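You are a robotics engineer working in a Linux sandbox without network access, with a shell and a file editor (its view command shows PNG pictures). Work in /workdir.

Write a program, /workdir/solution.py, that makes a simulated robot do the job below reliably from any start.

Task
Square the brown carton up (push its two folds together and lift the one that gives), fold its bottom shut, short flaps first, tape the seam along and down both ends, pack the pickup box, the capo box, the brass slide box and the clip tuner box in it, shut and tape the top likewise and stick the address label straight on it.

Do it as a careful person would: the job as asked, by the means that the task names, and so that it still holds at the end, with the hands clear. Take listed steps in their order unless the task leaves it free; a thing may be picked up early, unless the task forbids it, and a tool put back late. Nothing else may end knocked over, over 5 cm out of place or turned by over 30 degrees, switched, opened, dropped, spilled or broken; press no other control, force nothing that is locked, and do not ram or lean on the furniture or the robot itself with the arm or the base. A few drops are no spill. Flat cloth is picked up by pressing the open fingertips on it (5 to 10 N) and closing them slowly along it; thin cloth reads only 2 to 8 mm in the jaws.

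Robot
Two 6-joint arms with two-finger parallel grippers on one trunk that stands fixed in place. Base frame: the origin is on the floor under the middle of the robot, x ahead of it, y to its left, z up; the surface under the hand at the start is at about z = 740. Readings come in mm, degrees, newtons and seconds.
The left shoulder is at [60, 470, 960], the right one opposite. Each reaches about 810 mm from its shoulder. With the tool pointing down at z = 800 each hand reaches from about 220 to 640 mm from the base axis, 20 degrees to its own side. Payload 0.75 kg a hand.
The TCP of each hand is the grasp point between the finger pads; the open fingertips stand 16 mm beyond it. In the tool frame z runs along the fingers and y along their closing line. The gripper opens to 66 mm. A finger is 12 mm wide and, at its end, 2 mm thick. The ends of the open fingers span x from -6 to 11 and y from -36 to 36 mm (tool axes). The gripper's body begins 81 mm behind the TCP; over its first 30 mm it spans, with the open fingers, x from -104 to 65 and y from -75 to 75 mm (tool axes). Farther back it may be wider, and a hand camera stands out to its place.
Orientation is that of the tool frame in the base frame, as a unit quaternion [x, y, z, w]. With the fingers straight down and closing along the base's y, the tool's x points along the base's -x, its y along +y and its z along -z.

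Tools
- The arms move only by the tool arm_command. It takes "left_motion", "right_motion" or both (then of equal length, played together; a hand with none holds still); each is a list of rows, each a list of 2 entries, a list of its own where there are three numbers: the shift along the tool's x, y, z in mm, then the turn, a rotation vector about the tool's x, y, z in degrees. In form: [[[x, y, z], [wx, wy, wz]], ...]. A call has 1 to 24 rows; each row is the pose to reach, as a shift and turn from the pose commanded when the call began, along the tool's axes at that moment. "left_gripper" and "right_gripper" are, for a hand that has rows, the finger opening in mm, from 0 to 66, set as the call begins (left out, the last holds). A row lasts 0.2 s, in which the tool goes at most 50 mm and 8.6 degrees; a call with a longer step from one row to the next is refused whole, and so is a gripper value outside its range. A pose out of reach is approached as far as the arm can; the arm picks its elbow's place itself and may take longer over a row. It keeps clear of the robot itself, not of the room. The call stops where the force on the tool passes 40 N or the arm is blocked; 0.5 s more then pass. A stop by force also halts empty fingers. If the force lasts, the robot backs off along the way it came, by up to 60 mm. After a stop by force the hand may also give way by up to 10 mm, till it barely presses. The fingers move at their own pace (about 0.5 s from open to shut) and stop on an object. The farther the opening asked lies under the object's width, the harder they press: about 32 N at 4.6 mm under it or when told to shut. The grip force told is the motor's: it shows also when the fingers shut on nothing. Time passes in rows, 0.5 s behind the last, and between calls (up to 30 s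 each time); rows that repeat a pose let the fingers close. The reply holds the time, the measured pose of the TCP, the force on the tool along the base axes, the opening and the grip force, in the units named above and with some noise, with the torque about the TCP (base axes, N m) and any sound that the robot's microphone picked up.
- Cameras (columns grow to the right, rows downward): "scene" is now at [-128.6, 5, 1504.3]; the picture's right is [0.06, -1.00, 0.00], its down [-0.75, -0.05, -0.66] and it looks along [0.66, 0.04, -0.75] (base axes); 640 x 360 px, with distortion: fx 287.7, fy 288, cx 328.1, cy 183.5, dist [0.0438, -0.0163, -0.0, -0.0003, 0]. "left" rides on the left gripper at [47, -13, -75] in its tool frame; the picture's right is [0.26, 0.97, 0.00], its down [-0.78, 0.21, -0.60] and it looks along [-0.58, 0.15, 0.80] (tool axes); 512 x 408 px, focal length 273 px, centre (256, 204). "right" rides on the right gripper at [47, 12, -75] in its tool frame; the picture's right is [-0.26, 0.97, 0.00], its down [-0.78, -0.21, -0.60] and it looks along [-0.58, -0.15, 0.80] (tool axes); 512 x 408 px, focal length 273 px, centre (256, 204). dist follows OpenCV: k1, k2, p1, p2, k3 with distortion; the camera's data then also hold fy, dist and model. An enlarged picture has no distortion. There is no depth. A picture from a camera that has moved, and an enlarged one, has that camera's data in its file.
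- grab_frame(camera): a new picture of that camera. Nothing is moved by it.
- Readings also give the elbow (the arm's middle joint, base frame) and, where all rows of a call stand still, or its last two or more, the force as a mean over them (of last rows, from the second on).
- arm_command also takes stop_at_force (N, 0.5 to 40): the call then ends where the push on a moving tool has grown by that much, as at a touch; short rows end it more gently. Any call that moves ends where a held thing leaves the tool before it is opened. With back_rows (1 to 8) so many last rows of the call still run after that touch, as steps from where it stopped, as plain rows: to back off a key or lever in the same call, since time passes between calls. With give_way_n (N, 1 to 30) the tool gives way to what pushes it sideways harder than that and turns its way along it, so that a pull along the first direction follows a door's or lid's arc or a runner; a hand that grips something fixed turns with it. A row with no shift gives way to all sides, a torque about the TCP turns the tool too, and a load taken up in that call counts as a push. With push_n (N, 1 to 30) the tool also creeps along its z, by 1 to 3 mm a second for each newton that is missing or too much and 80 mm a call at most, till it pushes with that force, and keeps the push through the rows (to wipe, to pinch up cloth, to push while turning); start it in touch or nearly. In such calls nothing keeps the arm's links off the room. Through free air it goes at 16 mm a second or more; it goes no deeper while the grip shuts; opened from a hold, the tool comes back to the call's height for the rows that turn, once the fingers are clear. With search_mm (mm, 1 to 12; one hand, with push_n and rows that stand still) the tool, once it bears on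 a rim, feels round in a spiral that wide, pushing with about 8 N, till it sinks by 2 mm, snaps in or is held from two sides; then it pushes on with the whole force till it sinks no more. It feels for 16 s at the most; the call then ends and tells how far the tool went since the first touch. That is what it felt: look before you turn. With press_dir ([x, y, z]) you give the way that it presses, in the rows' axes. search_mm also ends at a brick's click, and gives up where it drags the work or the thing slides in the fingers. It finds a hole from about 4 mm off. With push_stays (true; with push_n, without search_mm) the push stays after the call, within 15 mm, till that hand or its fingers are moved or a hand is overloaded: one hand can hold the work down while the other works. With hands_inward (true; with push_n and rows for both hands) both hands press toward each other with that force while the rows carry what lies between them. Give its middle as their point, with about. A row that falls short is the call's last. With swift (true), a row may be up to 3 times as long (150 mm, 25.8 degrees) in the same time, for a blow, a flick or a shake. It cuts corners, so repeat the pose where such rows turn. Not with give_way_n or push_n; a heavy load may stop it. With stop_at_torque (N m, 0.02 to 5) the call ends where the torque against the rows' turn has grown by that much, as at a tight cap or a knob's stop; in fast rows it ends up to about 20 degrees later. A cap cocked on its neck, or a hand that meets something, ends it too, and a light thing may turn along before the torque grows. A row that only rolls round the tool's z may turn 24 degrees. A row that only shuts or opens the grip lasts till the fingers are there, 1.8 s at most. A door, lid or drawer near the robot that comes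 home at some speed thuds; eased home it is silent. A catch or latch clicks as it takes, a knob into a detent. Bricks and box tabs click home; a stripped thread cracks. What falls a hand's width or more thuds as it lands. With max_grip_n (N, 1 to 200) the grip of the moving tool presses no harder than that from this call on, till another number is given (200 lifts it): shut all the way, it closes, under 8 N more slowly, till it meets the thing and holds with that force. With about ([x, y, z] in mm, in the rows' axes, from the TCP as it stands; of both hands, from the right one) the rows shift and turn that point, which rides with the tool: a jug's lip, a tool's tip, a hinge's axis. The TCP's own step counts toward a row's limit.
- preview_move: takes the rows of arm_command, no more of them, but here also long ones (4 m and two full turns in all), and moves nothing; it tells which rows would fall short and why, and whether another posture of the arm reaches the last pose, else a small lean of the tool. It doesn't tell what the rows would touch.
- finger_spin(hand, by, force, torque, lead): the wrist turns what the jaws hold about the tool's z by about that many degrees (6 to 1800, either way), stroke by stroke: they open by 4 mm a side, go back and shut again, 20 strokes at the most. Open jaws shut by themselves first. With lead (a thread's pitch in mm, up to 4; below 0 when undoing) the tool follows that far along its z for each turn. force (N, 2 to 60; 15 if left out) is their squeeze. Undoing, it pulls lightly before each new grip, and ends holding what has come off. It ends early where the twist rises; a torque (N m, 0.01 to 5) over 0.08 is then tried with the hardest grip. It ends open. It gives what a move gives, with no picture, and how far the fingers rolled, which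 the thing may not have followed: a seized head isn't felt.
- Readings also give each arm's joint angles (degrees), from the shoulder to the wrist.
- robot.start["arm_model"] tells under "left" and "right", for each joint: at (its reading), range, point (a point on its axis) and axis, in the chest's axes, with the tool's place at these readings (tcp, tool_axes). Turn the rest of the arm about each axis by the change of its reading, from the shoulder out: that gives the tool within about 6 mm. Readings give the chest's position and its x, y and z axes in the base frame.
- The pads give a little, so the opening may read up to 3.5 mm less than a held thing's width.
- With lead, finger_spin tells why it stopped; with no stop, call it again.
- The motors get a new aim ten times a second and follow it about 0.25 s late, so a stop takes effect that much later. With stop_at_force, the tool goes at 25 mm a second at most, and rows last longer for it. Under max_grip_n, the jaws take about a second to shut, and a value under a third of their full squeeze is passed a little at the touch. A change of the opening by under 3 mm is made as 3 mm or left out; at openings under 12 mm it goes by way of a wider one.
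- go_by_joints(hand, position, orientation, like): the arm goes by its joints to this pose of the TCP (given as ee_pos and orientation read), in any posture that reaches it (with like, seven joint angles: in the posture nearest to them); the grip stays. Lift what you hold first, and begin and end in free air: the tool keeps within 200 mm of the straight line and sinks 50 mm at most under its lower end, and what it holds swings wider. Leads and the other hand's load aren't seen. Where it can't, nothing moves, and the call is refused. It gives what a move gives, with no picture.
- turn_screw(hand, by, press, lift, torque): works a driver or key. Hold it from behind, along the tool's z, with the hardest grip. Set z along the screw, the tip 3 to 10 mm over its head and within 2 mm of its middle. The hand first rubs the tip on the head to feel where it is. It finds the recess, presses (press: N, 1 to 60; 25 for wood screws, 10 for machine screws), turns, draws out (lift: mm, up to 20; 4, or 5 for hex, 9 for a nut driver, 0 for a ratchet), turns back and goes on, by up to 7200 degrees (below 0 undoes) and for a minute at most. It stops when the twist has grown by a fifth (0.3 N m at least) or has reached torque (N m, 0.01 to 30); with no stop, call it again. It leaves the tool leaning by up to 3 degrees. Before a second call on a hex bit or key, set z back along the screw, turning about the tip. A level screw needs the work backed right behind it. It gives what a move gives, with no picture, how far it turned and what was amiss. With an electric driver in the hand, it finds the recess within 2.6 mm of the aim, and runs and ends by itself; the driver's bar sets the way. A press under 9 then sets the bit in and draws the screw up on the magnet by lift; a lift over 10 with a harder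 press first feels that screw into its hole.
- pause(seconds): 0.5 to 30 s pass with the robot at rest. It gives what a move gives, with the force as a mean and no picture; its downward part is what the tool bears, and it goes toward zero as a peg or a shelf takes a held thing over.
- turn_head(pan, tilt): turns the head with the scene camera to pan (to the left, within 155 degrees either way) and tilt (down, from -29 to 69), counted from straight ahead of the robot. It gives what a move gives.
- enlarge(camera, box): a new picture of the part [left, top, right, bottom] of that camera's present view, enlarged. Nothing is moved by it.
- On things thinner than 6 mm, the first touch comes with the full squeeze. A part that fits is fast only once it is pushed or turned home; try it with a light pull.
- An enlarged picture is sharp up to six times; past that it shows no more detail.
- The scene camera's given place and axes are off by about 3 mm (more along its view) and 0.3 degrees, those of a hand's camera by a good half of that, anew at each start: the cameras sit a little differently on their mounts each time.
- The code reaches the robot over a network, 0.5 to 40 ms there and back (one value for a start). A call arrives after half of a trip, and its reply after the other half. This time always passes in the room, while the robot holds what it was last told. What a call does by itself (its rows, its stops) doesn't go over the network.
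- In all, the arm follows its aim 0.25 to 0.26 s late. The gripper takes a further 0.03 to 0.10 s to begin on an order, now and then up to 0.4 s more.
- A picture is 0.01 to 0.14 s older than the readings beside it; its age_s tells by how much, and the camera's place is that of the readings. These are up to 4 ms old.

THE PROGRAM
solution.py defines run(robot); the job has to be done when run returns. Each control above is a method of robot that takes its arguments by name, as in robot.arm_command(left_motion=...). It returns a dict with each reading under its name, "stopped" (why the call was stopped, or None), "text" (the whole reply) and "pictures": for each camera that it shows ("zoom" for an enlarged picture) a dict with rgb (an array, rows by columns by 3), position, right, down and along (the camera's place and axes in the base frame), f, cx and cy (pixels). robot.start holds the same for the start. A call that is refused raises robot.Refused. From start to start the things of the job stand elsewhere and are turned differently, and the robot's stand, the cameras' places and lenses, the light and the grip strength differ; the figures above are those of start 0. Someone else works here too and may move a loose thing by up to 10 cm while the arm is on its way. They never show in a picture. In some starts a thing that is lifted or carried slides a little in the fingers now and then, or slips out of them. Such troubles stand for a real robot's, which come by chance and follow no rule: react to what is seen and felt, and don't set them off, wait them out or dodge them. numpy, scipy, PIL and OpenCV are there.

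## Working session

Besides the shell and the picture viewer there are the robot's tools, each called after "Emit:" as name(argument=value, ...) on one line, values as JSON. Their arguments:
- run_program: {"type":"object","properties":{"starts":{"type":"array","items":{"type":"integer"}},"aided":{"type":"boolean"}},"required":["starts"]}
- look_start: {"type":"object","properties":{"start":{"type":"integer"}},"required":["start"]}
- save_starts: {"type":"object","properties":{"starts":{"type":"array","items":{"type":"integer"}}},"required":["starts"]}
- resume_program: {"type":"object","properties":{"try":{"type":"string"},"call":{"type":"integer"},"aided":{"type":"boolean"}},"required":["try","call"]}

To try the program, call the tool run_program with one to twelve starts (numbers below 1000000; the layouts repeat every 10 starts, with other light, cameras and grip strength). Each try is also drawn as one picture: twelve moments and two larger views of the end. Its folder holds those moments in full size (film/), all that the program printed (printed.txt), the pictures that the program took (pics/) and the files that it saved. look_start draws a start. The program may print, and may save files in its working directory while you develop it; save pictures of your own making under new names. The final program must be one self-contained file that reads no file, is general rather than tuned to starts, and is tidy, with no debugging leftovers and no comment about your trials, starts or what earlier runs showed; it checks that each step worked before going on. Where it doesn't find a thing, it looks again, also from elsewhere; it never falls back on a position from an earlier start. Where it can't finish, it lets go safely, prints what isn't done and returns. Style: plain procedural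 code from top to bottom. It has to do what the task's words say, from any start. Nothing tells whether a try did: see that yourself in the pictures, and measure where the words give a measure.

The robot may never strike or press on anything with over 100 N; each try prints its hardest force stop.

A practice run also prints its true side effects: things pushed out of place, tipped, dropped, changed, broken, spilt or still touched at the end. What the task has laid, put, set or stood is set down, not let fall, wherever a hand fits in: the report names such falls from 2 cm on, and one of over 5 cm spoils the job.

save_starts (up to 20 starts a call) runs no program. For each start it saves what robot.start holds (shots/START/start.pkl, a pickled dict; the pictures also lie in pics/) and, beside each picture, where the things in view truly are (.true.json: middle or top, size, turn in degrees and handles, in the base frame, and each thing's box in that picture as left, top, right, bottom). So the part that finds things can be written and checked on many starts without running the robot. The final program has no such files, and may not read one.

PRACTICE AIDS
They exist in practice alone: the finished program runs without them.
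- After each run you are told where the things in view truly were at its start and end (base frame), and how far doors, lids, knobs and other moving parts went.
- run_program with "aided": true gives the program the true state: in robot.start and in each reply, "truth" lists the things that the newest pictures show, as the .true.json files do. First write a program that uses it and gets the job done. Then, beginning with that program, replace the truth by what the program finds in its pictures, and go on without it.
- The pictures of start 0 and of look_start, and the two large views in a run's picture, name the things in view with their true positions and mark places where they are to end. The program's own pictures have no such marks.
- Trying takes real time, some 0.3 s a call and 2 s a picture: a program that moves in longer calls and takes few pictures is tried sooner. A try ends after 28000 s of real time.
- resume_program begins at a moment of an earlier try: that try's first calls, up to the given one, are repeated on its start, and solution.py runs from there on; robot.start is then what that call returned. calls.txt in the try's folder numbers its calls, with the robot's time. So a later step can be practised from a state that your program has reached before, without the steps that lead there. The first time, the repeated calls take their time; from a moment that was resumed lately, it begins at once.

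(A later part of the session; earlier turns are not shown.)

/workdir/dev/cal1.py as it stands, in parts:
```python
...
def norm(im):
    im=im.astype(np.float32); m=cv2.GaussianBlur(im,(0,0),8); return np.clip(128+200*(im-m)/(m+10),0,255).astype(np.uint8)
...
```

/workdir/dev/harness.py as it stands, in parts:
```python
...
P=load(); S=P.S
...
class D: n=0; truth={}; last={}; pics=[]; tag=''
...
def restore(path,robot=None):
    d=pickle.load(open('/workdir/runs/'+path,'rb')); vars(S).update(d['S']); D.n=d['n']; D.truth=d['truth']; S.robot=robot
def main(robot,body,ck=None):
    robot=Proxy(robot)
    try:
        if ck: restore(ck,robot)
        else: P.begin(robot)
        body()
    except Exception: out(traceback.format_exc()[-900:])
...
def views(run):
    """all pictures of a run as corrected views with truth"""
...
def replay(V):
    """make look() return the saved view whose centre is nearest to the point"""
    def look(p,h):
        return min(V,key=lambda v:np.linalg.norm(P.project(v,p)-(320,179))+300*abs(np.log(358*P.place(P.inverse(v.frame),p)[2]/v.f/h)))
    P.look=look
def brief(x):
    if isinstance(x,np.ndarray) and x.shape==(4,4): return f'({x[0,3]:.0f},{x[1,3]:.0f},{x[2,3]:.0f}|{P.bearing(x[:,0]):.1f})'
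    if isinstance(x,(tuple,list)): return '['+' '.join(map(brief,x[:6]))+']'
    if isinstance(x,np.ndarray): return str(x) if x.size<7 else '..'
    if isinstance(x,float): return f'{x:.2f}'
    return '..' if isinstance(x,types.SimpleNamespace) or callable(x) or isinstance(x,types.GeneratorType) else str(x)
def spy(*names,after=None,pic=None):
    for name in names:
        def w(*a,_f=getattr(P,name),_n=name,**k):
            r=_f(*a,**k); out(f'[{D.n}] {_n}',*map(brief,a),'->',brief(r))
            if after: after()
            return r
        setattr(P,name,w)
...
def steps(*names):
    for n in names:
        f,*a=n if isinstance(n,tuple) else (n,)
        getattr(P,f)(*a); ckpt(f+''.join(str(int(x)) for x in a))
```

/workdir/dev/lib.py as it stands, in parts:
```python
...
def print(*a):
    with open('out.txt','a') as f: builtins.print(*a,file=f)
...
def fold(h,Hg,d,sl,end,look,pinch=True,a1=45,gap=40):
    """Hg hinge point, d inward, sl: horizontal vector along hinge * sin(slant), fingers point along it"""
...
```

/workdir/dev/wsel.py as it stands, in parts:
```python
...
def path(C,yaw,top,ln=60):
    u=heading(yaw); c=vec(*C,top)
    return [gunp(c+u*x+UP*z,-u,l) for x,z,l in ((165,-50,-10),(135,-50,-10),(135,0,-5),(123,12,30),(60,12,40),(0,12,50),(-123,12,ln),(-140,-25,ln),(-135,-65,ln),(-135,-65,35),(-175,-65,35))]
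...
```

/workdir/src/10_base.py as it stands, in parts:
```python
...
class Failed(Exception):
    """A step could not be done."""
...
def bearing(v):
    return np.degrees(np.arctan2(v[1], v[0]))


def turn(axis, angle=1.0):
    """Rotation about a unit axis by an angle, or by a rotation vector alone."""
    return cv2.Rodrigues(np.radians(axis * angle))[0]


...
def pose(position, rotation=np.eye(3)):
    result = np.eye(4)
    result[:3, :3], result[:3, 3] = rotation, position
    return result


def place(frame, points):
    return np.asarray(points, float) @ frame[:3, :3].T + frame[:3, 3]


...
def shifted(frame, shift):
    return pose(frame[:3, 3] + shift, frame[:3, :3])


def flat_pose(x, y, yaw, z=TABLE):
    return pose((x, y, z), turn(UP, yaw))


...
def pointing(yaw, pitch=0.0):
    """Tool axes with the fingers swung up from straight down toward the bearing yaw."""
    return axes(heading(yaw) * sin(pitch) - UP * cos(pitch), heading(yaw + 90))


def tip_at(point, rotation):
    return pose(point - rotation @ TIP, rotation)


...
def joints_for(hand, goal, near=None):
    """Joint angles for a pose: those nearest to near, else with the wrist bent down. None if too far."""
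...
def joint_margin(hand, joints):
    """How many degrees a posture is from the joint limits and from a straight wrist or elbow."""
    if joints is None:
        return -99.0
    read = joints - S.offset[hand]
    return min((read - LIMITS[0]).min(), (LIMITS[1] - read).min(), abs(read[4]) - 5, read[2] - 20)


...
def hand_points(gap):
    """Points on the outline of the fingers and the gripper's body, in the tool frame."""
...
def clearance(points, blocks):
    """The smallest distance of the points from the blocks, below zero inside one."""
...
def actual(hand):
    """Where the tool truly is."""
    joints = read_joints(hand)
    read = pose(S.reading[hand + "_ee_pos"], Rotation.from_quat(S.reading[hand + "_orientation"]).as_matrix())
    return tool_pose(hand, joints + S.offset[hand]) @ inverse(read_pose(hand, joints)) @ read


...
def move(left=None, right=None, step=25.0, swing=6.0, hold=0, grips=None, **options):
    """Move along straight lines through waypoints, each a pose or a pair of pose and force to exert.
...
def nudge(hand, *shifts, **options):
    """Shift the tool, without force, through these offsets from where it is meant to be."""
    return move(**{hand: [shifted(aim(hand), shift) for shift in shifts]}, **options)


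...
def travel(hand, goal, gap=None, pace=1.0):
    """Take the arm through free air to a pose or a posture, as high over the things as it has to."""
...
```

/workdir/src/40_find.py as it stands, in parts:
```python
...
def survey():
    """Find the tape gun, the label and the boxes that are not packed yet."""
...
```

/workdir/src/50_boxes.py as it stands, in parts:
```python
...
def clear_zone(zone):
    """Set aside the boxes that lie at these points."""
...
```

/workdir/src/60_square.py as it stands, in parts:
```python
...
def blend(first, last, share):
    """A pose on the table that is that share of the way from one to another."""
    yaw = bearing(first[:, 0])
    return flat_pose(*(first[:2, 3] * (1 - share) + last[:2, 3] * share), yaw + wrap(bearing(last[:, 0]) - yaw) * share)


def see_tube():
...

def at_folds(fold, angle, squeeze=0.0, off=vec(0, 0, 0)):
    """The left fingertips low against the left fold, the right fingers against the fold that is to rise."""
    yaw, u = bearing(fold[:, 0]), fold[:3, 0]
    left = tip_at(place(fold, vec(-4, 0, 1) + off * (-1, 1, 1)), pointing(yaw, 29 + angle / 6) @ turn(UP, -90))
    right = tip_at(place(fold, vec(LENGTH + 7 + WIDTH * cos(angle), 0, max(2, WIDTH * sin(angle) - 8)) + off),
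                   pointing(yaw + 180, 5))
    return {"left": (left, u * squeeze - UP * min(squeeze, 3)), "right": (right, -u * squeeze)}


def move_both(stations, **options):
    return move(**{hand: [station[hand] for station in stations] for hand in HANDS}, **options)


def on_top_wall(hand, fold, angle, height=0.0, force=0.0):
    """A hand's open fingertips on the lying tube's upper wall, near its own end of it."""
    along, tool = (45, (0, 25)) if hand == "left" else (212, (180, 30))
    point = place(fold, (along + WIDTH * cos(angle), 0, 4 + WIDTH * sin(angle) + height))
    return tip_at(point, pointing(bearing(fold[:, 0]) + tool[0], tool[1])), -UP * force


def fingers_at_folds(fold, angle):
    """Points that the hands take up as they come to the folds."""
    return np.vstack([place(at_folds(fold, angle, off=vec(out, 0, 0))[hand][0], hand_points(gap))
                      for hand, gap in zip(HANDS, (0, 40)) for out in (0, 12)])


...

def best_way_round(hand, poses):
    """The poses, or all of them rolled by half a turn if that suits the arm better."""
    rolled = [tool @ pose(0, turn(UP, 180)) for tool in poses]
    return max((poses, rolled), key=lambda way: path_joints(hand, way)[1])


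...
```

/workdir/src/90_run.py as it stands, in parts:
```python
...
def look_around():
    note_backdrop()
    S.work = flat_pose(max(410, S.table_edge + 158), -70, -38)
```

```bash
cd /workdir
cat dev/dry1.py; python3 - <<'E'
p='src/60_square.py'; s=open(p).read()
a=s.index('def at_folds'); b=s.index('def on_top_wall')
s=s[:a]+'''def at_folds(fold, angle, squeeze=0.0, off=vec(0, 0, 0)):
    """The left fingertips at the crease of the left fold, the right fingers against the fold that is to rise."""
    yaw, u = bearing(fold[:, 0]), fold[:3, 0]
    left = tip_at(place(fold, vec(-4, 0, 3) + off * (-1, 1, 1)), pointing(yaw, 37 + angle / 11) @ turn(UP, -90))
    right = tip_at(place(fold, vec(LENGTH + 4 + WIDTH * cos(angle), 0, max(2, WIDTH * sin(angle) - 5)) + off),
                   pointing(yaw + 180, 5))
    return {"left": (left, u * squeeze), "right": (right, -u * squeeze - UP * np.interp(angle, (60, 90), (0, 3)))}


def move_both(stations, **options):
    return move(**{hand: [station[hand] for station in stations] for hand in HANDS}, **options)


def holds_folds(angle):
    """Whether the fingertips are as far apart as the folds are at that angle."""
    span = np.linalg.norm(place(actual("left"), TIP) - place(actual("right"), TIP))
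    return abs(span - 2 - np.hypot(LENGTH + WIDTH * cos(angle), WIDTH * sin(angle))) < 7 + angle / 20


'''+s[b:]
open(p,'w').write(s)
E
python3 dev/dry1.py 2>&1 | tail -30
```

```text
import sys; sys.path.insert(0,'/workdir/dev')
from harness import *
from prog import *
from builtins import print
ims=[]
for s in range(100,110):
    restore(f'063_start{s}/ck_cal.pkl'); V=[v for v in views(f'063_start{s}') if v.tag=='survey']; replay(V)
    S.gun,S.busy,S.unpacked=None,set(),list(BOXES); P.park=lambda *a:None; t=time.time()
    look_around(); survey(); fold,angle=see_tube(); T={}
    for v in V: T.update(v.truth)
    c=T.get('brown carton'); print(s,'edge',round(S.table_edge),'angle',round(angle,1),c and (place(fold,X*120)-c['centre'],round(bearing(fold[:,0])-c['yaw'],1)),round(time.time()-t,1))
    fixed = [S.blocks[name] for name in ("feeder", "roll", "handle", "stand")]
    folds = [fold @ pose(Y * shift) for shift in (0, -15, 15, -30, 30)]
    fold = max(folds, key=lambda fold: min(15, clearance(fingers_at_folds(fold, angle), fixed)))
    zone=np.vstack([fingers_at_folds(fold, angle), work_zone()]); print('  clear',clearance(fingers_at_folds(fold, angle), fixed).round(),[round(joint_margin(h,joints_for(h,at_folds(fold,2,off=vec(12,0,60))[h][0]))) for h in HANDS])
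    im=V[0].rgb.copy(); draw(V[0],place(fold,tube_faces(angle)),im=im)
    for k in range(5):
      for n in [n for n in BOXES if clearance(zone,[S.blocks[n]])<7]:
        t=time.time(); pl=plan_carry(n,free_spots(n,zone))
        print('  ',n,S.blocks[n][0][:2,3],pl and (pl[0],pl[1][:3,3],pl[1][0,2].round(2),pl[2][:2,3],round(bearing(pl[2][:,0]))),round(time.time()-t,1))
        if pl: S.blocks[n]=block(pl[2],S.blocks[n][1]); draw(V[0],place(pl[2],cuboid(S.blocks[n][1])),(255,0,255),im=im); break
    ims.append(im[60:,40:600])
sheet(ims,3,.9)
104 edge 252 angle 1.3 (array([ 3.1, -2.7, -2. ]), np.float64(0.5)) 0.7
  clear 48.0 [36, 42]
   pickup [401.5 325. ] ('left', array([ 0.,  0., 30.]), np.float64(0.0), array([460., 320.]), 90) 0.1
   capo [ 464.4 -232.4] ('right', array([ 0.,  0., 29.]), np.float64(0.0), array([ 460., -280.]), 0) 0.1
   clip tuner [ 345.6 -230.1] ('right', array([ 0.,  0., 29.]), np.float64(0.0), array([ 340., -280.]), 0) 0.1
105 edge 300 angle 2.5 (array([ 1.8, -0.3, -2. ]), np.float64(-0.1)) 0.7
  clear 7.0 [40, 33]
   pickup [517.6 319.8] ('left', array([ 0.,  0., 30.]), np.float64(0.0), array([560., 320.]), 0) 0.1
   capo [ 518.4 -222. ] ('right', array([ 0.,  0., 29.]), np.float64(0.0), array([ 520., -480.]), 0) 0.2
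106 edge 252 angle 2.7 (array([ 1.9,  1.5, -2. ]), np.float64(0.0)) 0.8
  clear 53.0 [34, 39]
   pickup [510. 317.] ('left', array([ 0.,  0., 30.]), np.float64(0.0), array([580., 320.]), 90) 0.1
   capo [ 406.4 -224.8] ('right', array([ 0.,  0., 29.]), np.float64(0.0), array([ 420., -280.]), 0) 0.1
   clip tuner [ 306.9 -238.8] ('right', array([ 0.,  0., 29.]), np.float64(0.0), array([ 300., -280.]), 0) 0.1
107 edge 236 angle 2.2 (array([ 1.6, -5.1, -2. ]), np.float64(-0.2)) 0.7
  clear 5.0 [38, 43]
   pickup [316.4 400.8] ('left', array([ 0.,  0., 30.]), np.float64(0.0), array([300., 420.]), 45) 0.1
   capo [ 415.9 -226. ] ('right', array([ 0.,  0., 29.]), np.float64(0.0), array([ 320., -320.]), 0) 0.1
   clip tuner [ 290.8 -231.4] ('right', array([ 0.,  0., 29.]), np.float64(0.0), array([ 320., -480.]), 90) 0.2
   brass slide [386.8 289.4] ('left', array([ 0.,  0., 29.]), np.float64(0.0), array([440., 320.]), 90) 0.1
108 edge 236 angle -0.9 (array([ 8.9, -0.9, -2. ]), np.float64(0.7)) 0.7
  clear 3.0 [34, 41]
   pickup [368.  319.1] ('left', array([ 0.,  0., 30.]), np.float64(0.0), array([420., 320.]), 0) 0.1
   capo [ 368.6 -220.3] ('right', array([ 0.,  0., 29.]), np.float64(0.0), array([ 540., -280.]), 0) 0.2
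   clip tuner [ 241.6 -225. ] ('right', array([ 0.,  0., 29.]), np.float64(0.0), array([ 280., -280.]), 0) 0.1
109 edge 244 angle 2.1 (array([-6.4,  0.6, -2. ]), np.float64(0.7)) 0.8
  clear 20.0 [35, 41]
   pickup [416.4 334.8] ('left', array([ 0.,  0., 30.]), np.float64(0.0), array([420., 400.]), 0) 0.1
   capo [ 500.  -227.5] ('right', array([-26.6,   0. ,  29. ]), np.float64(0.0), array([ 460., -280.]), 0) 0.1
   clip tuner [ 305.7 -243.9] ('right', array([ 0.,  0., 29.]), np.float64(0.0), array([ 300., -280.]), 0) 0.1
```

```bash
cd /workdir; cat > /tmp/t.py <<'E'
import sys; sys.path.insert(0,'/workdir/dev')
from harness import *
from prog import *
from builtins import print
for s in range(100,110):
    restore(f'063_start{s}/ck_cal.pkl'); V=[v for v in views(f'063_start{s}') if v.tag=='survey']; replay(V)
    S.gun,S.busy,S.unpacked=None,set(),list(BOXES); P.park=lambda *a:None; t=time.time()
    look_around(); survey(); fold,angle=see_tube()
    fixed = [S.blocks[name] for name in ("feeder", "roll", "handle", "stand")]
    print(s,brief(fold),brief(S.label),brief(S.gun),[round(clearance(fingers_at_folds(fold@pose(Y*sh),2),fixed)) for sh in (-40,-20,0,20,40)],'edge',S.table_edge, brief(S.leaflet))
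E
python3 /tmp/t.py
```

```text
100 (435,207,740|-81.2) (459,448,815|-15.3) (663,-484,769|4.5) [44, 38, 34, 32, 24] edge 300 (656,-86,740|-2.4)
101 (454,236,740|-118.3) (401,475,815|23.8) (530,-454,769|-6.6) [-18, -8, -7, 10, 28] edge 236 (609,44,740|2.2)
102 (443,185,740|-101.0) (564,327,815|23.9) (667,-556,769|-3.7) [16, -1, -2, 6, -5] edge 248 (637,-120,740|-17.2)
103 (435,255,740|-89.8) (469,440,815|-0.5) (610,-383,769|9.7) [16, -4, -18, -19, -19] edge 248 (705,75,740|0.2)
104 (375,218,740|-90.5) (558,418,815|-30.2) (650,-397,769|21.4) [69, 56, 48, 41, 35] edge 252 (632,48,740|-2.4)
105 (492,255,740|-90.1) (528,439,815|-0.3) (666,-384,769|9.8) [17, -3, -18, -18, -19] edge 300 (760,71,740|-0.1)
106 (490,223,740|-96.0) (440,472,815|15.7) (670,-399,769|2.7) [38, 46, 53, 41, 35] edge 252 (660,51,740|-8.9)
107 (392,250,740|-90.2) (426,434,815|-0.0) (562,-389,769|9.8) [15, -5, -19, -19, -19] edge 236 (661,59,740|-0.3)
108 (348,254,740|-89.3) (378,438,815|-0.5) (515,-377,769|10.7) [13, -6, -19, -19, -20] edge 236 (612,72,740|0.0)
109 (421,218,740|-90.3) (574,398,815|-0.9) (674,-377,769|25.1) [49, 32, 20, 19, 19] edge 244 (698,99,740|-2.9)
```

```bash
cd /workdir; cat > /tmp/t.py <<'E'
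import sys; sys.path.insert(0,'/workdir/dev')
from harness import *
from prog import *
from builtins import print
for s in range(100,110):
    restore(f'063_start{s}/ck_cal.pkl'); V=[v for v in views(f'063_start{s}') if v.tag=='survey']; replay(V)
    S.gun,S.busy,S.unpacked=None,set(),list(BOXES); P.park=lambda *a:None; t=time.time()
    look_around(); survey(); fold,angle=see_tube()
    fixed = [S.blocks[name] for name in ("feeder", "roll", "handle", "stand")]
    r=[]
    for sw in (15,25,35):
        T=lambda sh,o: tip_at(place(fold,(-4-o,sh,3)),pointing(bearing(fold[:,0])+sw,38)@turn(UP,-90))
        r.append([round(min(clearance(place(T(sh,o),hand_points(0)),fixed) for o in (0,12))) for sh in (-25,0,25)]+[round(joint_margin('left',joints_for('left',T(0,0))))])
    print(s,r)
E
python3 /tmp/t.py
```

```text
100 [[33, 28, 18, 20], [33, 25, 15, 15], [36, 27, 17, 11]]
101 [[32, 51, 71, 28], [27, 47, 67, 31], [22, 42, 62, 33]]
102 [[10, -7, -7, 31], [21, 0, -7, 24], [34, 14, -7, 17]]
103 [[-5, -5, -15, 24], [-7, -7, -7, 19], [-7, -7, -7, 15]]
104 [[74, 53, 36, 25], [69, 64, 43, 21], [59, 78, 58, 19]]
105 [[-4, -4, -14, 31], [-7, -7, -7, 27], [-7, -7, -7, 20]]
106 [[40, 49, 59, 30], [41, 50, 59, 26], [41, 50, 58, 19]]
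107 [[-4, -4, -16, 28], [-7, -7, -7, 24], [-7, -7, -7, 21]]
108 [[-5, -6, -17, 27], [-7, -7, -7, 25], [-7, -7, -7, 24]]
109 [[55, 32, 7, 21], [69, 45, 21, 16], [80, 58, 39, 12]]
```

```bash
cd /workdir; sed -i 's/@turn(UP,-90))/@turn(UP,90))/; s/for sw in (15,25,35)/for sw in (0,15,25,35)/' /tmp/t.py; python3 /tmp/t.py
```

```text
100 [[50, 40, 30, 29], [57, 47, 37, 20], [61, 51, 41, 15], [69, 58, 48, 11]]
101 [[14, 31, 43, 24], [36, 34, 42, 27], [27, 47, 53, 26], [22, 42, 62, 26]]
102 [[32, 14, 6, 25], [47, 28, 10, 25], [61, 41, 22, 24], [78, 58, 37, 17]]
103 [[1, -19, -19, 33], [9, 6, -15, 24], [10, 9, 0, 19], [18, 9, 9, 15]]
104 [[62, 75, 60, 32], [36, 60, 69, 25], [24, 48, 72, 21], [17, 40, 64, 19]]
105 [[2, -19, -19, 22], [9, 7, -14, 21], [11, 9, 1, 22], [19, 9, 9, 20]]
106 [[43, 52, 50, 21], [40, 49, 59, 19], [41, 50, 59, 19], [41, 50, 59, 19]]
107 [[0, -19, -19, 36], [9, 5, -16, 28], [10, 9, -1, 24], [17, 9, 9, 21]]
108 [[-2, -19, -20, 32], [9, 3, -17, 27], [7, 9, 0, 25], [3, 9, 9, 24]]
109 [[74, 49, 26, 30], [81, 75, 51, 21], [69, 86, 63, 16], [60, 85, 74, 12]]
```

```bash
cd /workdir; python3 - <<'E'
p='src/60_square.py'; s=open(p).read()
a=s.index('def at_folds'); b=s.index('def best_way_round')
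s=s[:a]+'''def at_folds(fold, angle, squeeze=0.0, off=vec(0, 0, 0)):
    """The left fingertips at the crease of the left fold, the right fingers against the fold that is to rise."""
    yaw, u = bearing(fold[:, 0]), fold[:3, 0]
    slant = pointing(yaw + np.interp(angle, (40, 85), (25, 0)), 43 + angle / 32) @ turn(UP, 90)
    left = tip_at(place(fold, vec(-4, 0, 3.5) + off * (-1, 1, 1)), slant)
    right = tip_at(place(fold, vec(LENGTH + 4 + WIDTH * cos(angle), 0, max(2, WIDTH * sin(angle) - 5)) + off),
                   pointing(yaw + 180, 5))
    return {"left": (left, u * squeeze), "right": (right, -u * squeeze - UP * np.interp(angle, (60, 90), (0, 3)))}


def move_both(stations, **options):
    return move(**{hand: [station[hand] for station in stations] for hand in HANDS}, **options)


def fingertips(hand):
    return place(actual(hand), TIP)


def felt_angle():
    """How far the tube is opened, told by how far apart the fingertips at its folds are."""
    span = np.linalg.norm(fingertips("left") - fingertips("right")) - 4
    return np.degrees(np.arccos(np.clip((span ** 2 - LENGTH ** 2 - WIDTH ** 2) / (2 * LENGTH * WIDTH), -1, 1)))


def on_top_wall(hand, fold, angle, height=0.0, force=0.0):
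    """A hand's open fingertips on the lying tube's upper wall, near its own end of it."""
    along, tool = (45, (0, 25)) if hand == "left" else (212, (180, 30))
    point = place(fold, (along + WIDTH * cos(angle), 0, 6 + WIDTH * sin(angle) + height))
    return tip_at(point, pointing(bearing(fold[:, 0]) + tool[0], tool[1])), -UP * force


def fingers_at_folds(fold, angle):
    """Points that the hands take up as they come to the folds."""
    return np.vstack([place(at_folds(fold, angle, off=vec(out, 0, 0))[hand][0], hand_points(gap))
                      for hand, gap in zip(HANDS, (0, 40)) for out in (0, 12)])


def work_zone():
    """Points over the part of the table that the carton needs."""
    return vec(*[(S.work[0, 3] + x, y, TABLE + 20) for x in range(-155, 156, 31) for y in range(-222, 150, 31)])


def leave_folds(fold, angle, lifted):
    """Let the lifted fold down again and take the hands off."""
    if not S.adrift:
        move_both([at_folds(fold, a, 4) for a in np.linspace(lifted, angle, 5)], step=10)
    away = {hand: (fingertips(hand) - fold[:3, 0] * SIDE[hand] * 14, aim(hand)[:3, :3]) for hand in HANDS}
    move(**{hand: [tip_at(tip + UP * z, rotation) for z in (1, 70)] for hand, (tip, rotation) in away.items()}, step=12)


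def open_tube(seen, shift, angle, squeeze, height):
    """Push the folds together, lift the one that gives and bring the tube to where it will be stood up.

    The flat carton only gives when it is pushed at the height of its crease, so that is felt from the table.
    """
    fold = seen @ pose(Y * shift)
    for hand, gap in zip(HANDS, (0, 40)):
        travel(hand, at_folds(fold, angle, off=vec(12, 0, 60))[hand][0], gap)
    if np.linalg.norm(see_tube()[0][:3, 3] - seen[:3, 3]) > 14:
        return None
    stopped = move_both([at_folds(fold, angle, off=vec(12, 0, z)) for z in (15, 3, -5)], step=10, hold=1)
    floor = fingertips("left")[2] - TABLE
    if stopped or floor > 5:
        return leave_folds(fold, angle, angle)
    fold = shifted(fold, UP * (floor + height - 3.5))
    stopped = move_both([at_folds(fold, angle, off=vec(12, 0, 0))] + [at_folds(fold, angle, force) for force in (2, 6)],
                        step=4, hold=1)
    if stopped or felt_angle() > max(angle + 15, 25):
        return leave_folds(fold, angle, angle)
    lifted = max(40, angle + 10)
    angles = np.linspace(angle, lifted, 12)
    stopped = move_both([at_folds(fold, a, np.interp(a, (15, 40), (squeeze, 8))) for a in angles], step=5, hold=1)
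    if stopped or abs(felt_angle() - lifted) > 17:
        return leave_folds(fold, angle, lifted)
    goal = flat_pose(S.work[0, 3] + 10, -20, -80) @ pose((-LENGTH / 2, shift, 0))
    stopped = move_both([at_folds(blend(fold, goal, share), lifted * (1 - share) + 94 * share, 8 - 4 * share)
                         for share in np.linspace(0, 1, 12)], step=12, swing=3, hold=1)
    if stopped or abs(felt_angle() - 94) > 12:
        return leave_folds(goal, 40, 94)
    origin = fingertips("left") + goal[:3, 0] * 5 - goal[:3, 1] * shift
    return flat_pose(*origin[:2], -80), felt_angle()


def overbend(fold, angle):
    """Bend the tube's creases well past square, so that they spring back to square."""
    u = fold[:3, 0]
    move(left=[shifted(actual("left"), shift) for shift in (-u * 40 + UP * 20, -u * 60 + UP * 200)], step=30)
    move(left=[on_top_wall("left", fold, angle, height) for height in (40, 12)], grips={"left": 60})
    move(left=on_top_wall("left", fold, angle, force=6), step=6, hold=1)
    move(right=[shifted(actual("right"), shift) for shift in (u * 25, u * 40 + UP * 60)])
    move(right=[on_top_wall("right", fold, angle, height) for height in (40, 12)], grips={"right": 60})
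    move(right=on_top_wall("right", fold, angle, force=5), step=6, hold=1)
    nudge("left", UP * 40, UP * 90 - u * 220, step=30)
    sway_tube(fold, angle, 140)


def sway_tube(fold, start, end):
    """With the right fingers on the upper wall, lean the tube from one angle to another, and let it come back."""
    move(right=[on_top_wall("right", fold, angle, force=4) for angle in np.linspace(start, end, 8)], step=14, hold=1)
    move(right=[on_top_wall("right", fold, angle, force=4) for angle in np.linspace(end, 90, 8)], step=14, hold=1)
    move(right=on_top_wall("right", fold, 90, 50), step=8)


def square_carton():
    pushes = [(14, 2.9), (15, 1.9), (15, 3.9), (16, 2.9)]
    for _ in range(8):
        survey()
        fold, angle = see_tube()
        if abs(angle - 90) < 5:
            return
        if angle > 70:
            travel("right", on_top_wall("right", fold, angle, 40)[0], 60)
            move(right=[on_top_wall("right", fold, angle, 10), on_top_wall("right", fold, angle, force=5)], step=8)
            sway_tube(fold, angle, 145 if angle < 90 else 35)
            continue
        angle = 2.5 if angle < 6 else angle
        fixed = [S.blocks[name] for name in ("feeder", "roll", "handle", "stand")]
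        fingers = {shift: fingers_at_folds(fold @ pose(Y * shift), angle) for shift in (0, -15, 15, -30, 30)}
        shift = max(fingers, key=lambda shift: min(8, clearance(fingers[shift], fixed)))
        clear_zone(np.vstack([fingers[shift], work_zone()]))
        opened = open_tube(fold, shift, angle, *pushes[0])
        pushes = pushes[1:] + pushes[:1]
        if opened is not None:
            overbend(*opened)
    raise Failed("the carton could not be squared up")


'''+s[b:]
open(p,'w').write(s)
E
cat > solution.py <<'E'
import sys; sys.path.insert(0,'/workdir/dev')
from harness import *
from prog import *
def body():
    steps('calibrate','look_around')
    spy('felt_angle','see_tube','carry_box','pick_box','leave_folds'); spy('open_tube','sway_tube','stand_carton',after=peek)
    f=P.find_box
    def fb(view,name,*a):
        r=f(view,name,*a)
        if not view.from_head: out(f'  [{D.n}] hand sees',name,r and (brief(r[0]),r[1]),'was',brief(S.blocks[name][0]),S.blocks[name][1],'true',[t['centre'] for k,t in D.last.items() if name in k])
        return r
    P.find_box=fb
    try: steps('square_carton','stand_carton')
    finally: away()
def run(robot): main(robot,body)
E
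```

```text
(no output)
```

Emit:
run_program(starts=[100,101,103,108], aided=true)

```text
start 100: the program ran to its end; ended at 295 s after 141 calls; force stops 0; side effects: parcel back bottom is still touched; picture: runs/070_start100/film.png
truly, at the start (base frame, mm): brown carton middle [452.0, 88.0, 742.0], turned -81.0 degrees; pickup box middle [623.0, 274.0, 758.0], turned -42.0 degrees; brown carton inside top [408.0, 81.0, 828.0], turned -81.0 degrees; capo box middle [549.0, -303.0, 753.0], turned 36.0 degrees; brass slide box middle [365.0, 306.0, 757.0], turned -17.0 degrees; clip tuner box middle [388.0, -270.0, 755.0], turned 7.0 degrees; address label middle [459.0, 448.0, 815.0], turned -105.0 degrees; brown carton back bottom flap middle [385.0, -94.0, 752.0], turned to 0.0 degrees (shut 90.0, open 0.0); label feeder middle [484.0, 441.0, 777.0], turned -105.0 degrees; brown carton back wall middle [477.0, -80.0, 752.0], turned to 178.0 degrees (shut 90.0, open 0.0); brown carton front bottom flap middle [359.0, 74.0, 742.0], turned to 0.0 degrees (shut 90.0, open 0.0); brown carton left bottom flap middle [358.0, 109.0, 749.0], turned to 0.0 degrees (shut 90.0, open 0.0); brown carton left wall middle [447.0, 123.0, 749.0], turned to 2.0 degrees (shut 90.0, open 0.0); brown carton back top flap middle [570.0, -66.0, 752.0], turned to 0.0 degrees (shut 90.0, open 0.0); brown carton left top flap middle [536.0, 136.0, 749.0], turned to 0.0 degrees (shut 90.0, open 0.0); brown carton front top flap middle [545.0, 102.0, 742.0], turned to 0.0 degrees (shut 90.0, open 0.0)
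truly, at the end (base frame, mm): brown carton middle [466.0, -37.0, 742.0], turned -80.0 degrees; pickup box middle [623.0, 274.0, 758.0], turned -42.0 degrees; capo box middle [549.0, -303.0, 753.0], turned 36.0 degrees; brass slide box middle [357.0, 383.0, 757.0], turned -180.0 degrees; clip tuner box middle [388.0, -270.0, 755.0], turned 7.0 degrees; address label middle [459.0, 448.0, 815.0], turned -105.0 degrees; brown carton back bottom flap middle [376.0, -66.0, 915.0], turned to 0.6 degrees (shut 90.0, open 0.0); brown carton back wall middle [468.0, -49.0, 915.0], turned to 94.2 degrees (shut 90.0, open 0.0); brown carton left bottom flap middle [357.0, 61.0, 829.0], turned to -0.0 degrees (shut 90.0, open 0.0); brown carton right bottom flap middle [400.0, -179.0, 828.0], turned to 0.0 degrees (shut 90.0, open 0.0); brown carton front bottom flap middle [374.0, -53.0, 743.0], turned to 1.2 degrees (shut 90.0, open 0.0); brown carton left wall middle [446.0, 77.0, 829.0], turned to 85.8 degrees (shut 90.0, open 0.0); brown carton right wall middle [489.0, -163.0, 828.0], turned to 85.8 degrees (shut 90.0, open 0.0); brown carton back top flap middle [561.0, -33.0, 915.0], turned to 0.0 degrees (shut 90.0, open 0.0); brown carton left top flap middle [534.0, 93.0, 829.0], turned to -0.0 degrees (shut 90.0, open 0.0); brown carton right top flap middle [577.0, -147.0, 828.0], turned to 0.2 degrees (shut 90.0, open 0.0)
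truly, parts that move: brown carton back bottom flap turns from 90 (shut) to 0 (open) degrees: 0 at the start, 0 to 0.9 on the way, 0.6 at the end; brown carton back wall turns from 90 (shut) to 0 (open) degrees: 178 at the start, 45 to 178 on the way, 94.2 at the end; brown carton front bottom flap turns from 90 (shut) to 0 (open) degrees: 0 at the start, 0 to 1.2 on the way, 1.2 at the end; brown carton left bottom flap turns from 90 (shut) to 0 (open) degrees: 0 at the start, 0 to 0 on the way, -0 at the end; brown carton left wall turns from 90 (shut) to 0 (open) degrees: 2 at the start, 2 to 135 on the way, 85.8 at the end; brown carton back top flap turns from 90 (shut) to 0 (open) degrees: 0 at the start, 0 to 0 on the way, 0 at the end; brown carton left top flap turns from 90 (shut) to 0 (open) degrees: 0 at the start, 0 to 0 on the way, -0 at the end; brown carton front top flap turns from 90 (shut) to 0 (open) degrees: 0 at the start, 0 to 0.4 on the way, 0.4 at the end

start 101: the program ran to its end; ended at 491 s after 275 calls; force stops 0; side effects: capo box was let fall 4 cm into its place; picture: runs/070_start101/film.png
truly, at the start (base frame, mm): brown carton middle [394.0, 128.0, 742.0], turned -119.0 degrees; pickup box middle [364.0, 333.0, 758.0], turned -177.0 degrees; brown carton inside top [355.0, 149.0, 828.0], turned -119.0 degrees; capo box middle [449.0, -220.0, 753.0], turned 6.0 degrees; brass slide box middle [232.0, 295.0, 757.0], turned -11.0 degrees; clip tuner box middle [233.0, -230.0, 755.0], turned -13.0 degrees; address label middle [399.0, 473.0, 815.0], turned -66.0 degrees; brown carton back wall middle [313.0, -21.0, 752.0], turned to 178.0 degrees (shut 90.0, open 0.0); brown carton back bottom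 flap middle [230.0, 24.0, 752.0], turned to 0.0 degrees (shut 90.0, open 0.0); brown carton back top flap middle [395.0, -66.0, 752.0], turned to 0.0 degrees (shut 90.0, open 0.0); brown carton front bottom flap middle [312.0, 173.0, 742.0], turned to 0.0 degrees (shut 90.0, open 0.0); brown carton left wall middle [411.0, 159.0, 749.0], turned to 2.0 degrees (shut 90.0, open 0.0); brown carton left bottom flap middle [332.0, 202.0, 749.0], turned to 0.0 degrees (shut 90.0, open 0.0); brown carton front top flap middle [477.0, 83.0, 742.0], turned to 0.0 degrees (shut 90.0, open 0.0); label feeder middle [422.0, 483.0, 777.0], turned -66.0 degrees; brown carton left top flap middle [490.0, 116.0, 749.0], turned to 0.0 degrees (shut 90.0, open 0.0)
truly, at the end (base frame, mm): pickup box middle [364.0, 333.0, 758.0], turned -177.0 degrees; brown carton inside top [334.0, 121.0, 828.0], turned -119.0 degrees; capo box middle [459.0, -282.0, 753.0], turned 0.0 degrees; brass slide box middle [232.0, 295.0, 757.0], turned -11.0 degrees; clip tuner box middle [258.0, -282.0, 755.0], turned 0.0 degrees; brown carton left wall middle [390.0, 130.0, 749.0], turned to 2.0 degrees (shut 90.0, open 0.0); brown carton right wall middle [272.0, -80.0, 745.0], turned to 2.0 degrees (shut 90.0, open 0.0); brown carton right top flap middle [351.0, -124.0, 745.0], turned to 0.1 degrees (shut 90.0, open 0.0); brown carton left top flap middle [469.0, 85.0, 749.0], turned to 0.0 degrees (shut 90.0, open 0.0); brown carton back wall middle [290.0, -49.0, 752.0], turned to 178.0 degrees (shut 90.0, open 0.0); brown carton left bottom flap middle [312.0, 174.0, 749.0], turned to -1.0 degrees (shut 90.0, open 0.0); brown carton back top flap middle [371.0, -95.0, 751.0], turned to 0.3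 degrees (shut 90.0, open 0.0); brown carton right bottom flap middle [194.0, -35.0, 745.0], turned to 0.0 degrees (shut 90.0, open 0.0); brown carton front top flap middle [455.0, 53.0, 742.0], turned to 0.3 degrees (shut 90.0, open 0.0); brown carton back bottom flap middle [208.0, -3.0, 751.0], turned to 0.2 degrees (shut 90.0, open 0.0); brown carton front bottom flap middle [291.0, 145.0, 742.0], turned to 0.9 degrees (shut 90.0, open 0.0)
truly, parts that move: brown carton back wall turns from 90 (shut) to 0 (open) degrees: 178 at the start, 178 to 178 on the way, 178 at the end; brown carton back bottom flap turns from 90 (shut) to 0 (open) degrees: 0 at the start, 0 to 0.2 on the way, 0.2 at the end; brown carton back top flap turns from 90 (shut) to 0 (open) degrees: 0 at the start, 0 to 0.3 on the way, 0.3 at the end; brown carton front bottom flap turns from 90 (shut) to 0 (open) degrees: 0 at the start, 0 to 0.9 on the way, 0.9 at the end; brown carton left wall turns from 90 (shut) to 0 (open) degrees: 2 at the start, 2 to 2 on the way, 2 at the end; brown carton left bottom flap turns from 90 (shut) to 0 (open) degrees: 0 at the start, -1 to 0 on the way, -1 at the end; brown carton front top flap turns from 90 (shut) to 0 (open) degrees: 0 at the start, 0 to 0.3 on the way, 0.3 at the end; brown carton left top flap turns from 90 (shut) to 0 (open) degrees: 0 at the start, 0 to 0 on the way, 0 at the end

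start 103: the program ran to its end; ended at 380 s after 203 calls; force stops 0; side effects: none; picture: runs/070_start103/film.png
truly, at the start (base frame, mm): brown carton middle [440.0, 135.0, 742.0], turned -90.0 degrees; pickup box middle [465.0, 320.0, 758.0], turned -2.0 degrees; brown carton inside top [395.0, 135.0, 828.0], turned -90.0 degrees; capo box middle [465.0, -218.0, 753.0], turned 2.0 degrees; brass slide box middle [353.0, 358.0, 757.0], turned -42.0 degrees; clip tuner box middle [340.0, -225.0, 755.0], turned 4.0 degrees; address label middle [475.0, 440.0, 815.0], turned -90.0 degrees; brown carton back bottom flap middle [346.0, -35.0, 752.0], turned to 0.0 degrees (shut 90.0, open 0.0); brown carton back wall middle [440.0, -35.0, 752.0], turned to 178.0 degrees (shut 90.0, open 0.0); label feeder middle [501.0, 440.0, 777.0], turned -90.0 degrees; brown carton left bottom flap middle [350.0, 170.0, 749.0], turned to 0.0 degrees (shut 90.0, open 0.0); brown carton front bottom flap middle [346.0, 135.0, 742.0], turned to 0.0 degrees (shut 90.0, open 0.0); brown carton left wall middle [440.0, 170.0, 749.0], turned to 2.0 degrees (shut 90.0, open 0.0); brown carton back top flap middle [534.0, -35.0, 752.0], turned to 0.0 degrees (shut 90.0, open 0.0); brown carton left top flap middle [530.0, 170.0, 749.0], turned to 0.0 degrees (shut 90.0, open 0.0); brown carton front top flap middle [534.0, 135.0, 742.0], turned to 0.0 degrees (shut 90.0, open 0.0)
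truly, at the end (base frame, mm): brown carton middle [350.0, -128.0, 876.0], turned -38.0 degrees; pickup box middle [490.0, 324.0, 758.0], turned 1.0 degrees; brown carton inside top [403.0, -60.0, 921.0], turned -38.0 degrees; capo box middle [362.0, -319.0, 753.0], turned 0.0 degrees; brass slide box middle [303.0, 324.0, 757.0], turned -90.0 degrees; clip tuner box middle [279.0, -455.0, 755.0], turned 90.0 degrees; label feeder middle [501.0, 440.0, 777.0], turned -90.0 degrees; brown carton front bottom flap middle [350.0, -128.0, 970.0], turned to 0.6 degrees (shut 90.0, open 0.0); red tape gun middle [464.0, -356.0, 769.0], turned 10.0 degrees
truly, parts that move: brown carton back bottom flap turns from 90 (shut) to 0 (open) degrees: 0 at the start, -1.4 to 1.6 on the way, -0.1 at the end; brown carton back wall turns from 90 (shut) to 0 (open) degrees: 178 at the start, 45 to 178 on the way, 98.9 at the end; brown carton left bottom flap turns from 90 (shut) to 0 (open) degrees: 0 at the start, -1.3 to 0.3 on the way, -1.3 at the end; brown carton front bottom flap turns from 90 (shut) to 0 (open) degrees: 0 at the start, 0 to 0.6 on the way, 0.6 at the end; brown carton left wall turns from 90 (shut) to 0 (open) degrees: 2 at the start, 2 to 135 on the way, 81.1 at the end; brown carton back top flap turns from 90 (shut) to 0 (open) degrees: 0 at the start, 0 to 0.1 on the way, -0 at the end; brown carton left top flap turns from 90 (shut) to 0 (open) degrees: 0 at the start, 0 to 0 on the way, 0 at the end; brown carton front top flap turns from 90 (shut) to 0 (open) degrees: 0 at the start, 0 to 0.3 on the way, 0.3 at the end

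start 108: the program ran to its end; ended at 456 s after 235 calls; force stops 0; side effects: none; picture: runs/070_start108/film.png
truly, at the start (base frame, mm): brown carton middle [340.0, 135.0, 742.0], turned -90.0 degrees; pickup box middle [365.0, 320.0, 758.0], turned -2.0 degrees; brown carton inside top [295.0, 135.0, 828.0], turned -90.0 degrees; capo box middle [365.0, -218.0, 753.0], turned 2.0 degrees; brass slide box middle [241.0, 356.0, 757.0], turned -155.0 degrees; clip tuner box middle [240.0, -225.0, 755.0], turned 4.0 degrees; address label middle [375.0, 440.0, 815.0], turned -90.0 degrees; label feeder middle [401.0, 440.0, 777.0], turned -90.0 degrees; brown carton back bottom flap middle [246.0, -35.0, 752.0], turned to 0.0 degrees (shut 90.0, open 0.0); brown carton back wall middle [340.0, -35.0, 752.0], turned to 178.0 degrees (shut 90.0, open 0.0); brown carton back top flap middle [434.0, -35.0, 752.0], turned to 0.0 degrees (shut 90.0, open 0.0); brown carton front bottom flap middle [246.0, 135.0, 742.0], turned to 0.0 degrees (shut 90.0, open 0.0); brown carton left wall middle [340.0, 170.0, 749.0], turned to 2.0 degrees (shut 90.0, open 0.0); brown carton left bottom flap middle [250.0, 170.0, 749.0], turned to 0.0 degrees (shut 90.0, open 0.0); brown carton left top flap middle [430.0, 170.0, 749.0], turned to 0.0 degrees (shut 90.0, open 0.0); brown carton front top flap middle [434.0, 135.0, 742.0], turned to 0.0 degrees (shut 90.0, open 0.0)
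truly, at the end (base frame, mm): brown carton middle [348.0, -133.0, 876.0], turned -38.0 degrees; pickup box middle [416.0, 320.0, 758.0], turned 0.0 degrees; brown carton inside top [402.0, -64.0, 921.0], turned -38.0 degrees; capo box middle [537.0, -279.0, 753.0], turned 1.0 degrees; brass slide box middle [258.0, 438.0, 757.0], turned -90.0 degrees; clip tuner box middle [277.0, -275.0, 755.0], turned -1.0 degrees; address label middle [375.0, 440.0, 815.0], turned -90.0 degrees; label feeder middle [401.0, 440.0, 777.0], turned -90.0 degrees; red tape gun middle [364.0, -356.0, 769.0], turned 10.0 degrees; brown carton front bottom flap middle [349.0, -132.0, 970.0], turned to 1.0 degrees (shut 90.0, open 0.0); brown carton right bottom flap middle [503.0, -145.0, 966.0], turned to 0.7 degrees (shut 90.0, open 0.0)
truly, parts that move: brown carton back bottom flap turns from 90 (shut) to 0 (open) degrees: 0 at the start, -2.1 to 0.2 on the way, 0.2 at the end; brown carton back wall turns from 90 (shut) to 0 (open) degrees: 178 at the start, 45 to 178 on the way, 95.9 at the end; brown carton back top flap turns from 90 (shut) to 0 (open) degrees: 0 at the start, 0 to 0.1 on the way, 0.1 at the end; brown carton front bottom flap turns from 90 (shut) to 0 (open) degrees: 0 at the start, 0 to 1.1 on the way, 1 at the end; brown carton left wall turns from 90 (shut) to 0 (open) degrees: 2 at the start, 2 to 135 on the way, 84.1 at the end; brown carton left bottom flap turns from 90 (shut) to 0 (open) degrees: 0 at the start, -0.6 to 0.3 on the way, -0.6 at the end; brown carton left top flap turns from 90 (shut) to 0 (open) degrees: 0 at the start, 0 to 0.4 on the way, 0.4 at the end; brown carton front top flap turns from 90 (shut) to 0 (open) degrees: 0 at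 the start, 0 to 0.3 on the way, 0.3 at the end
```

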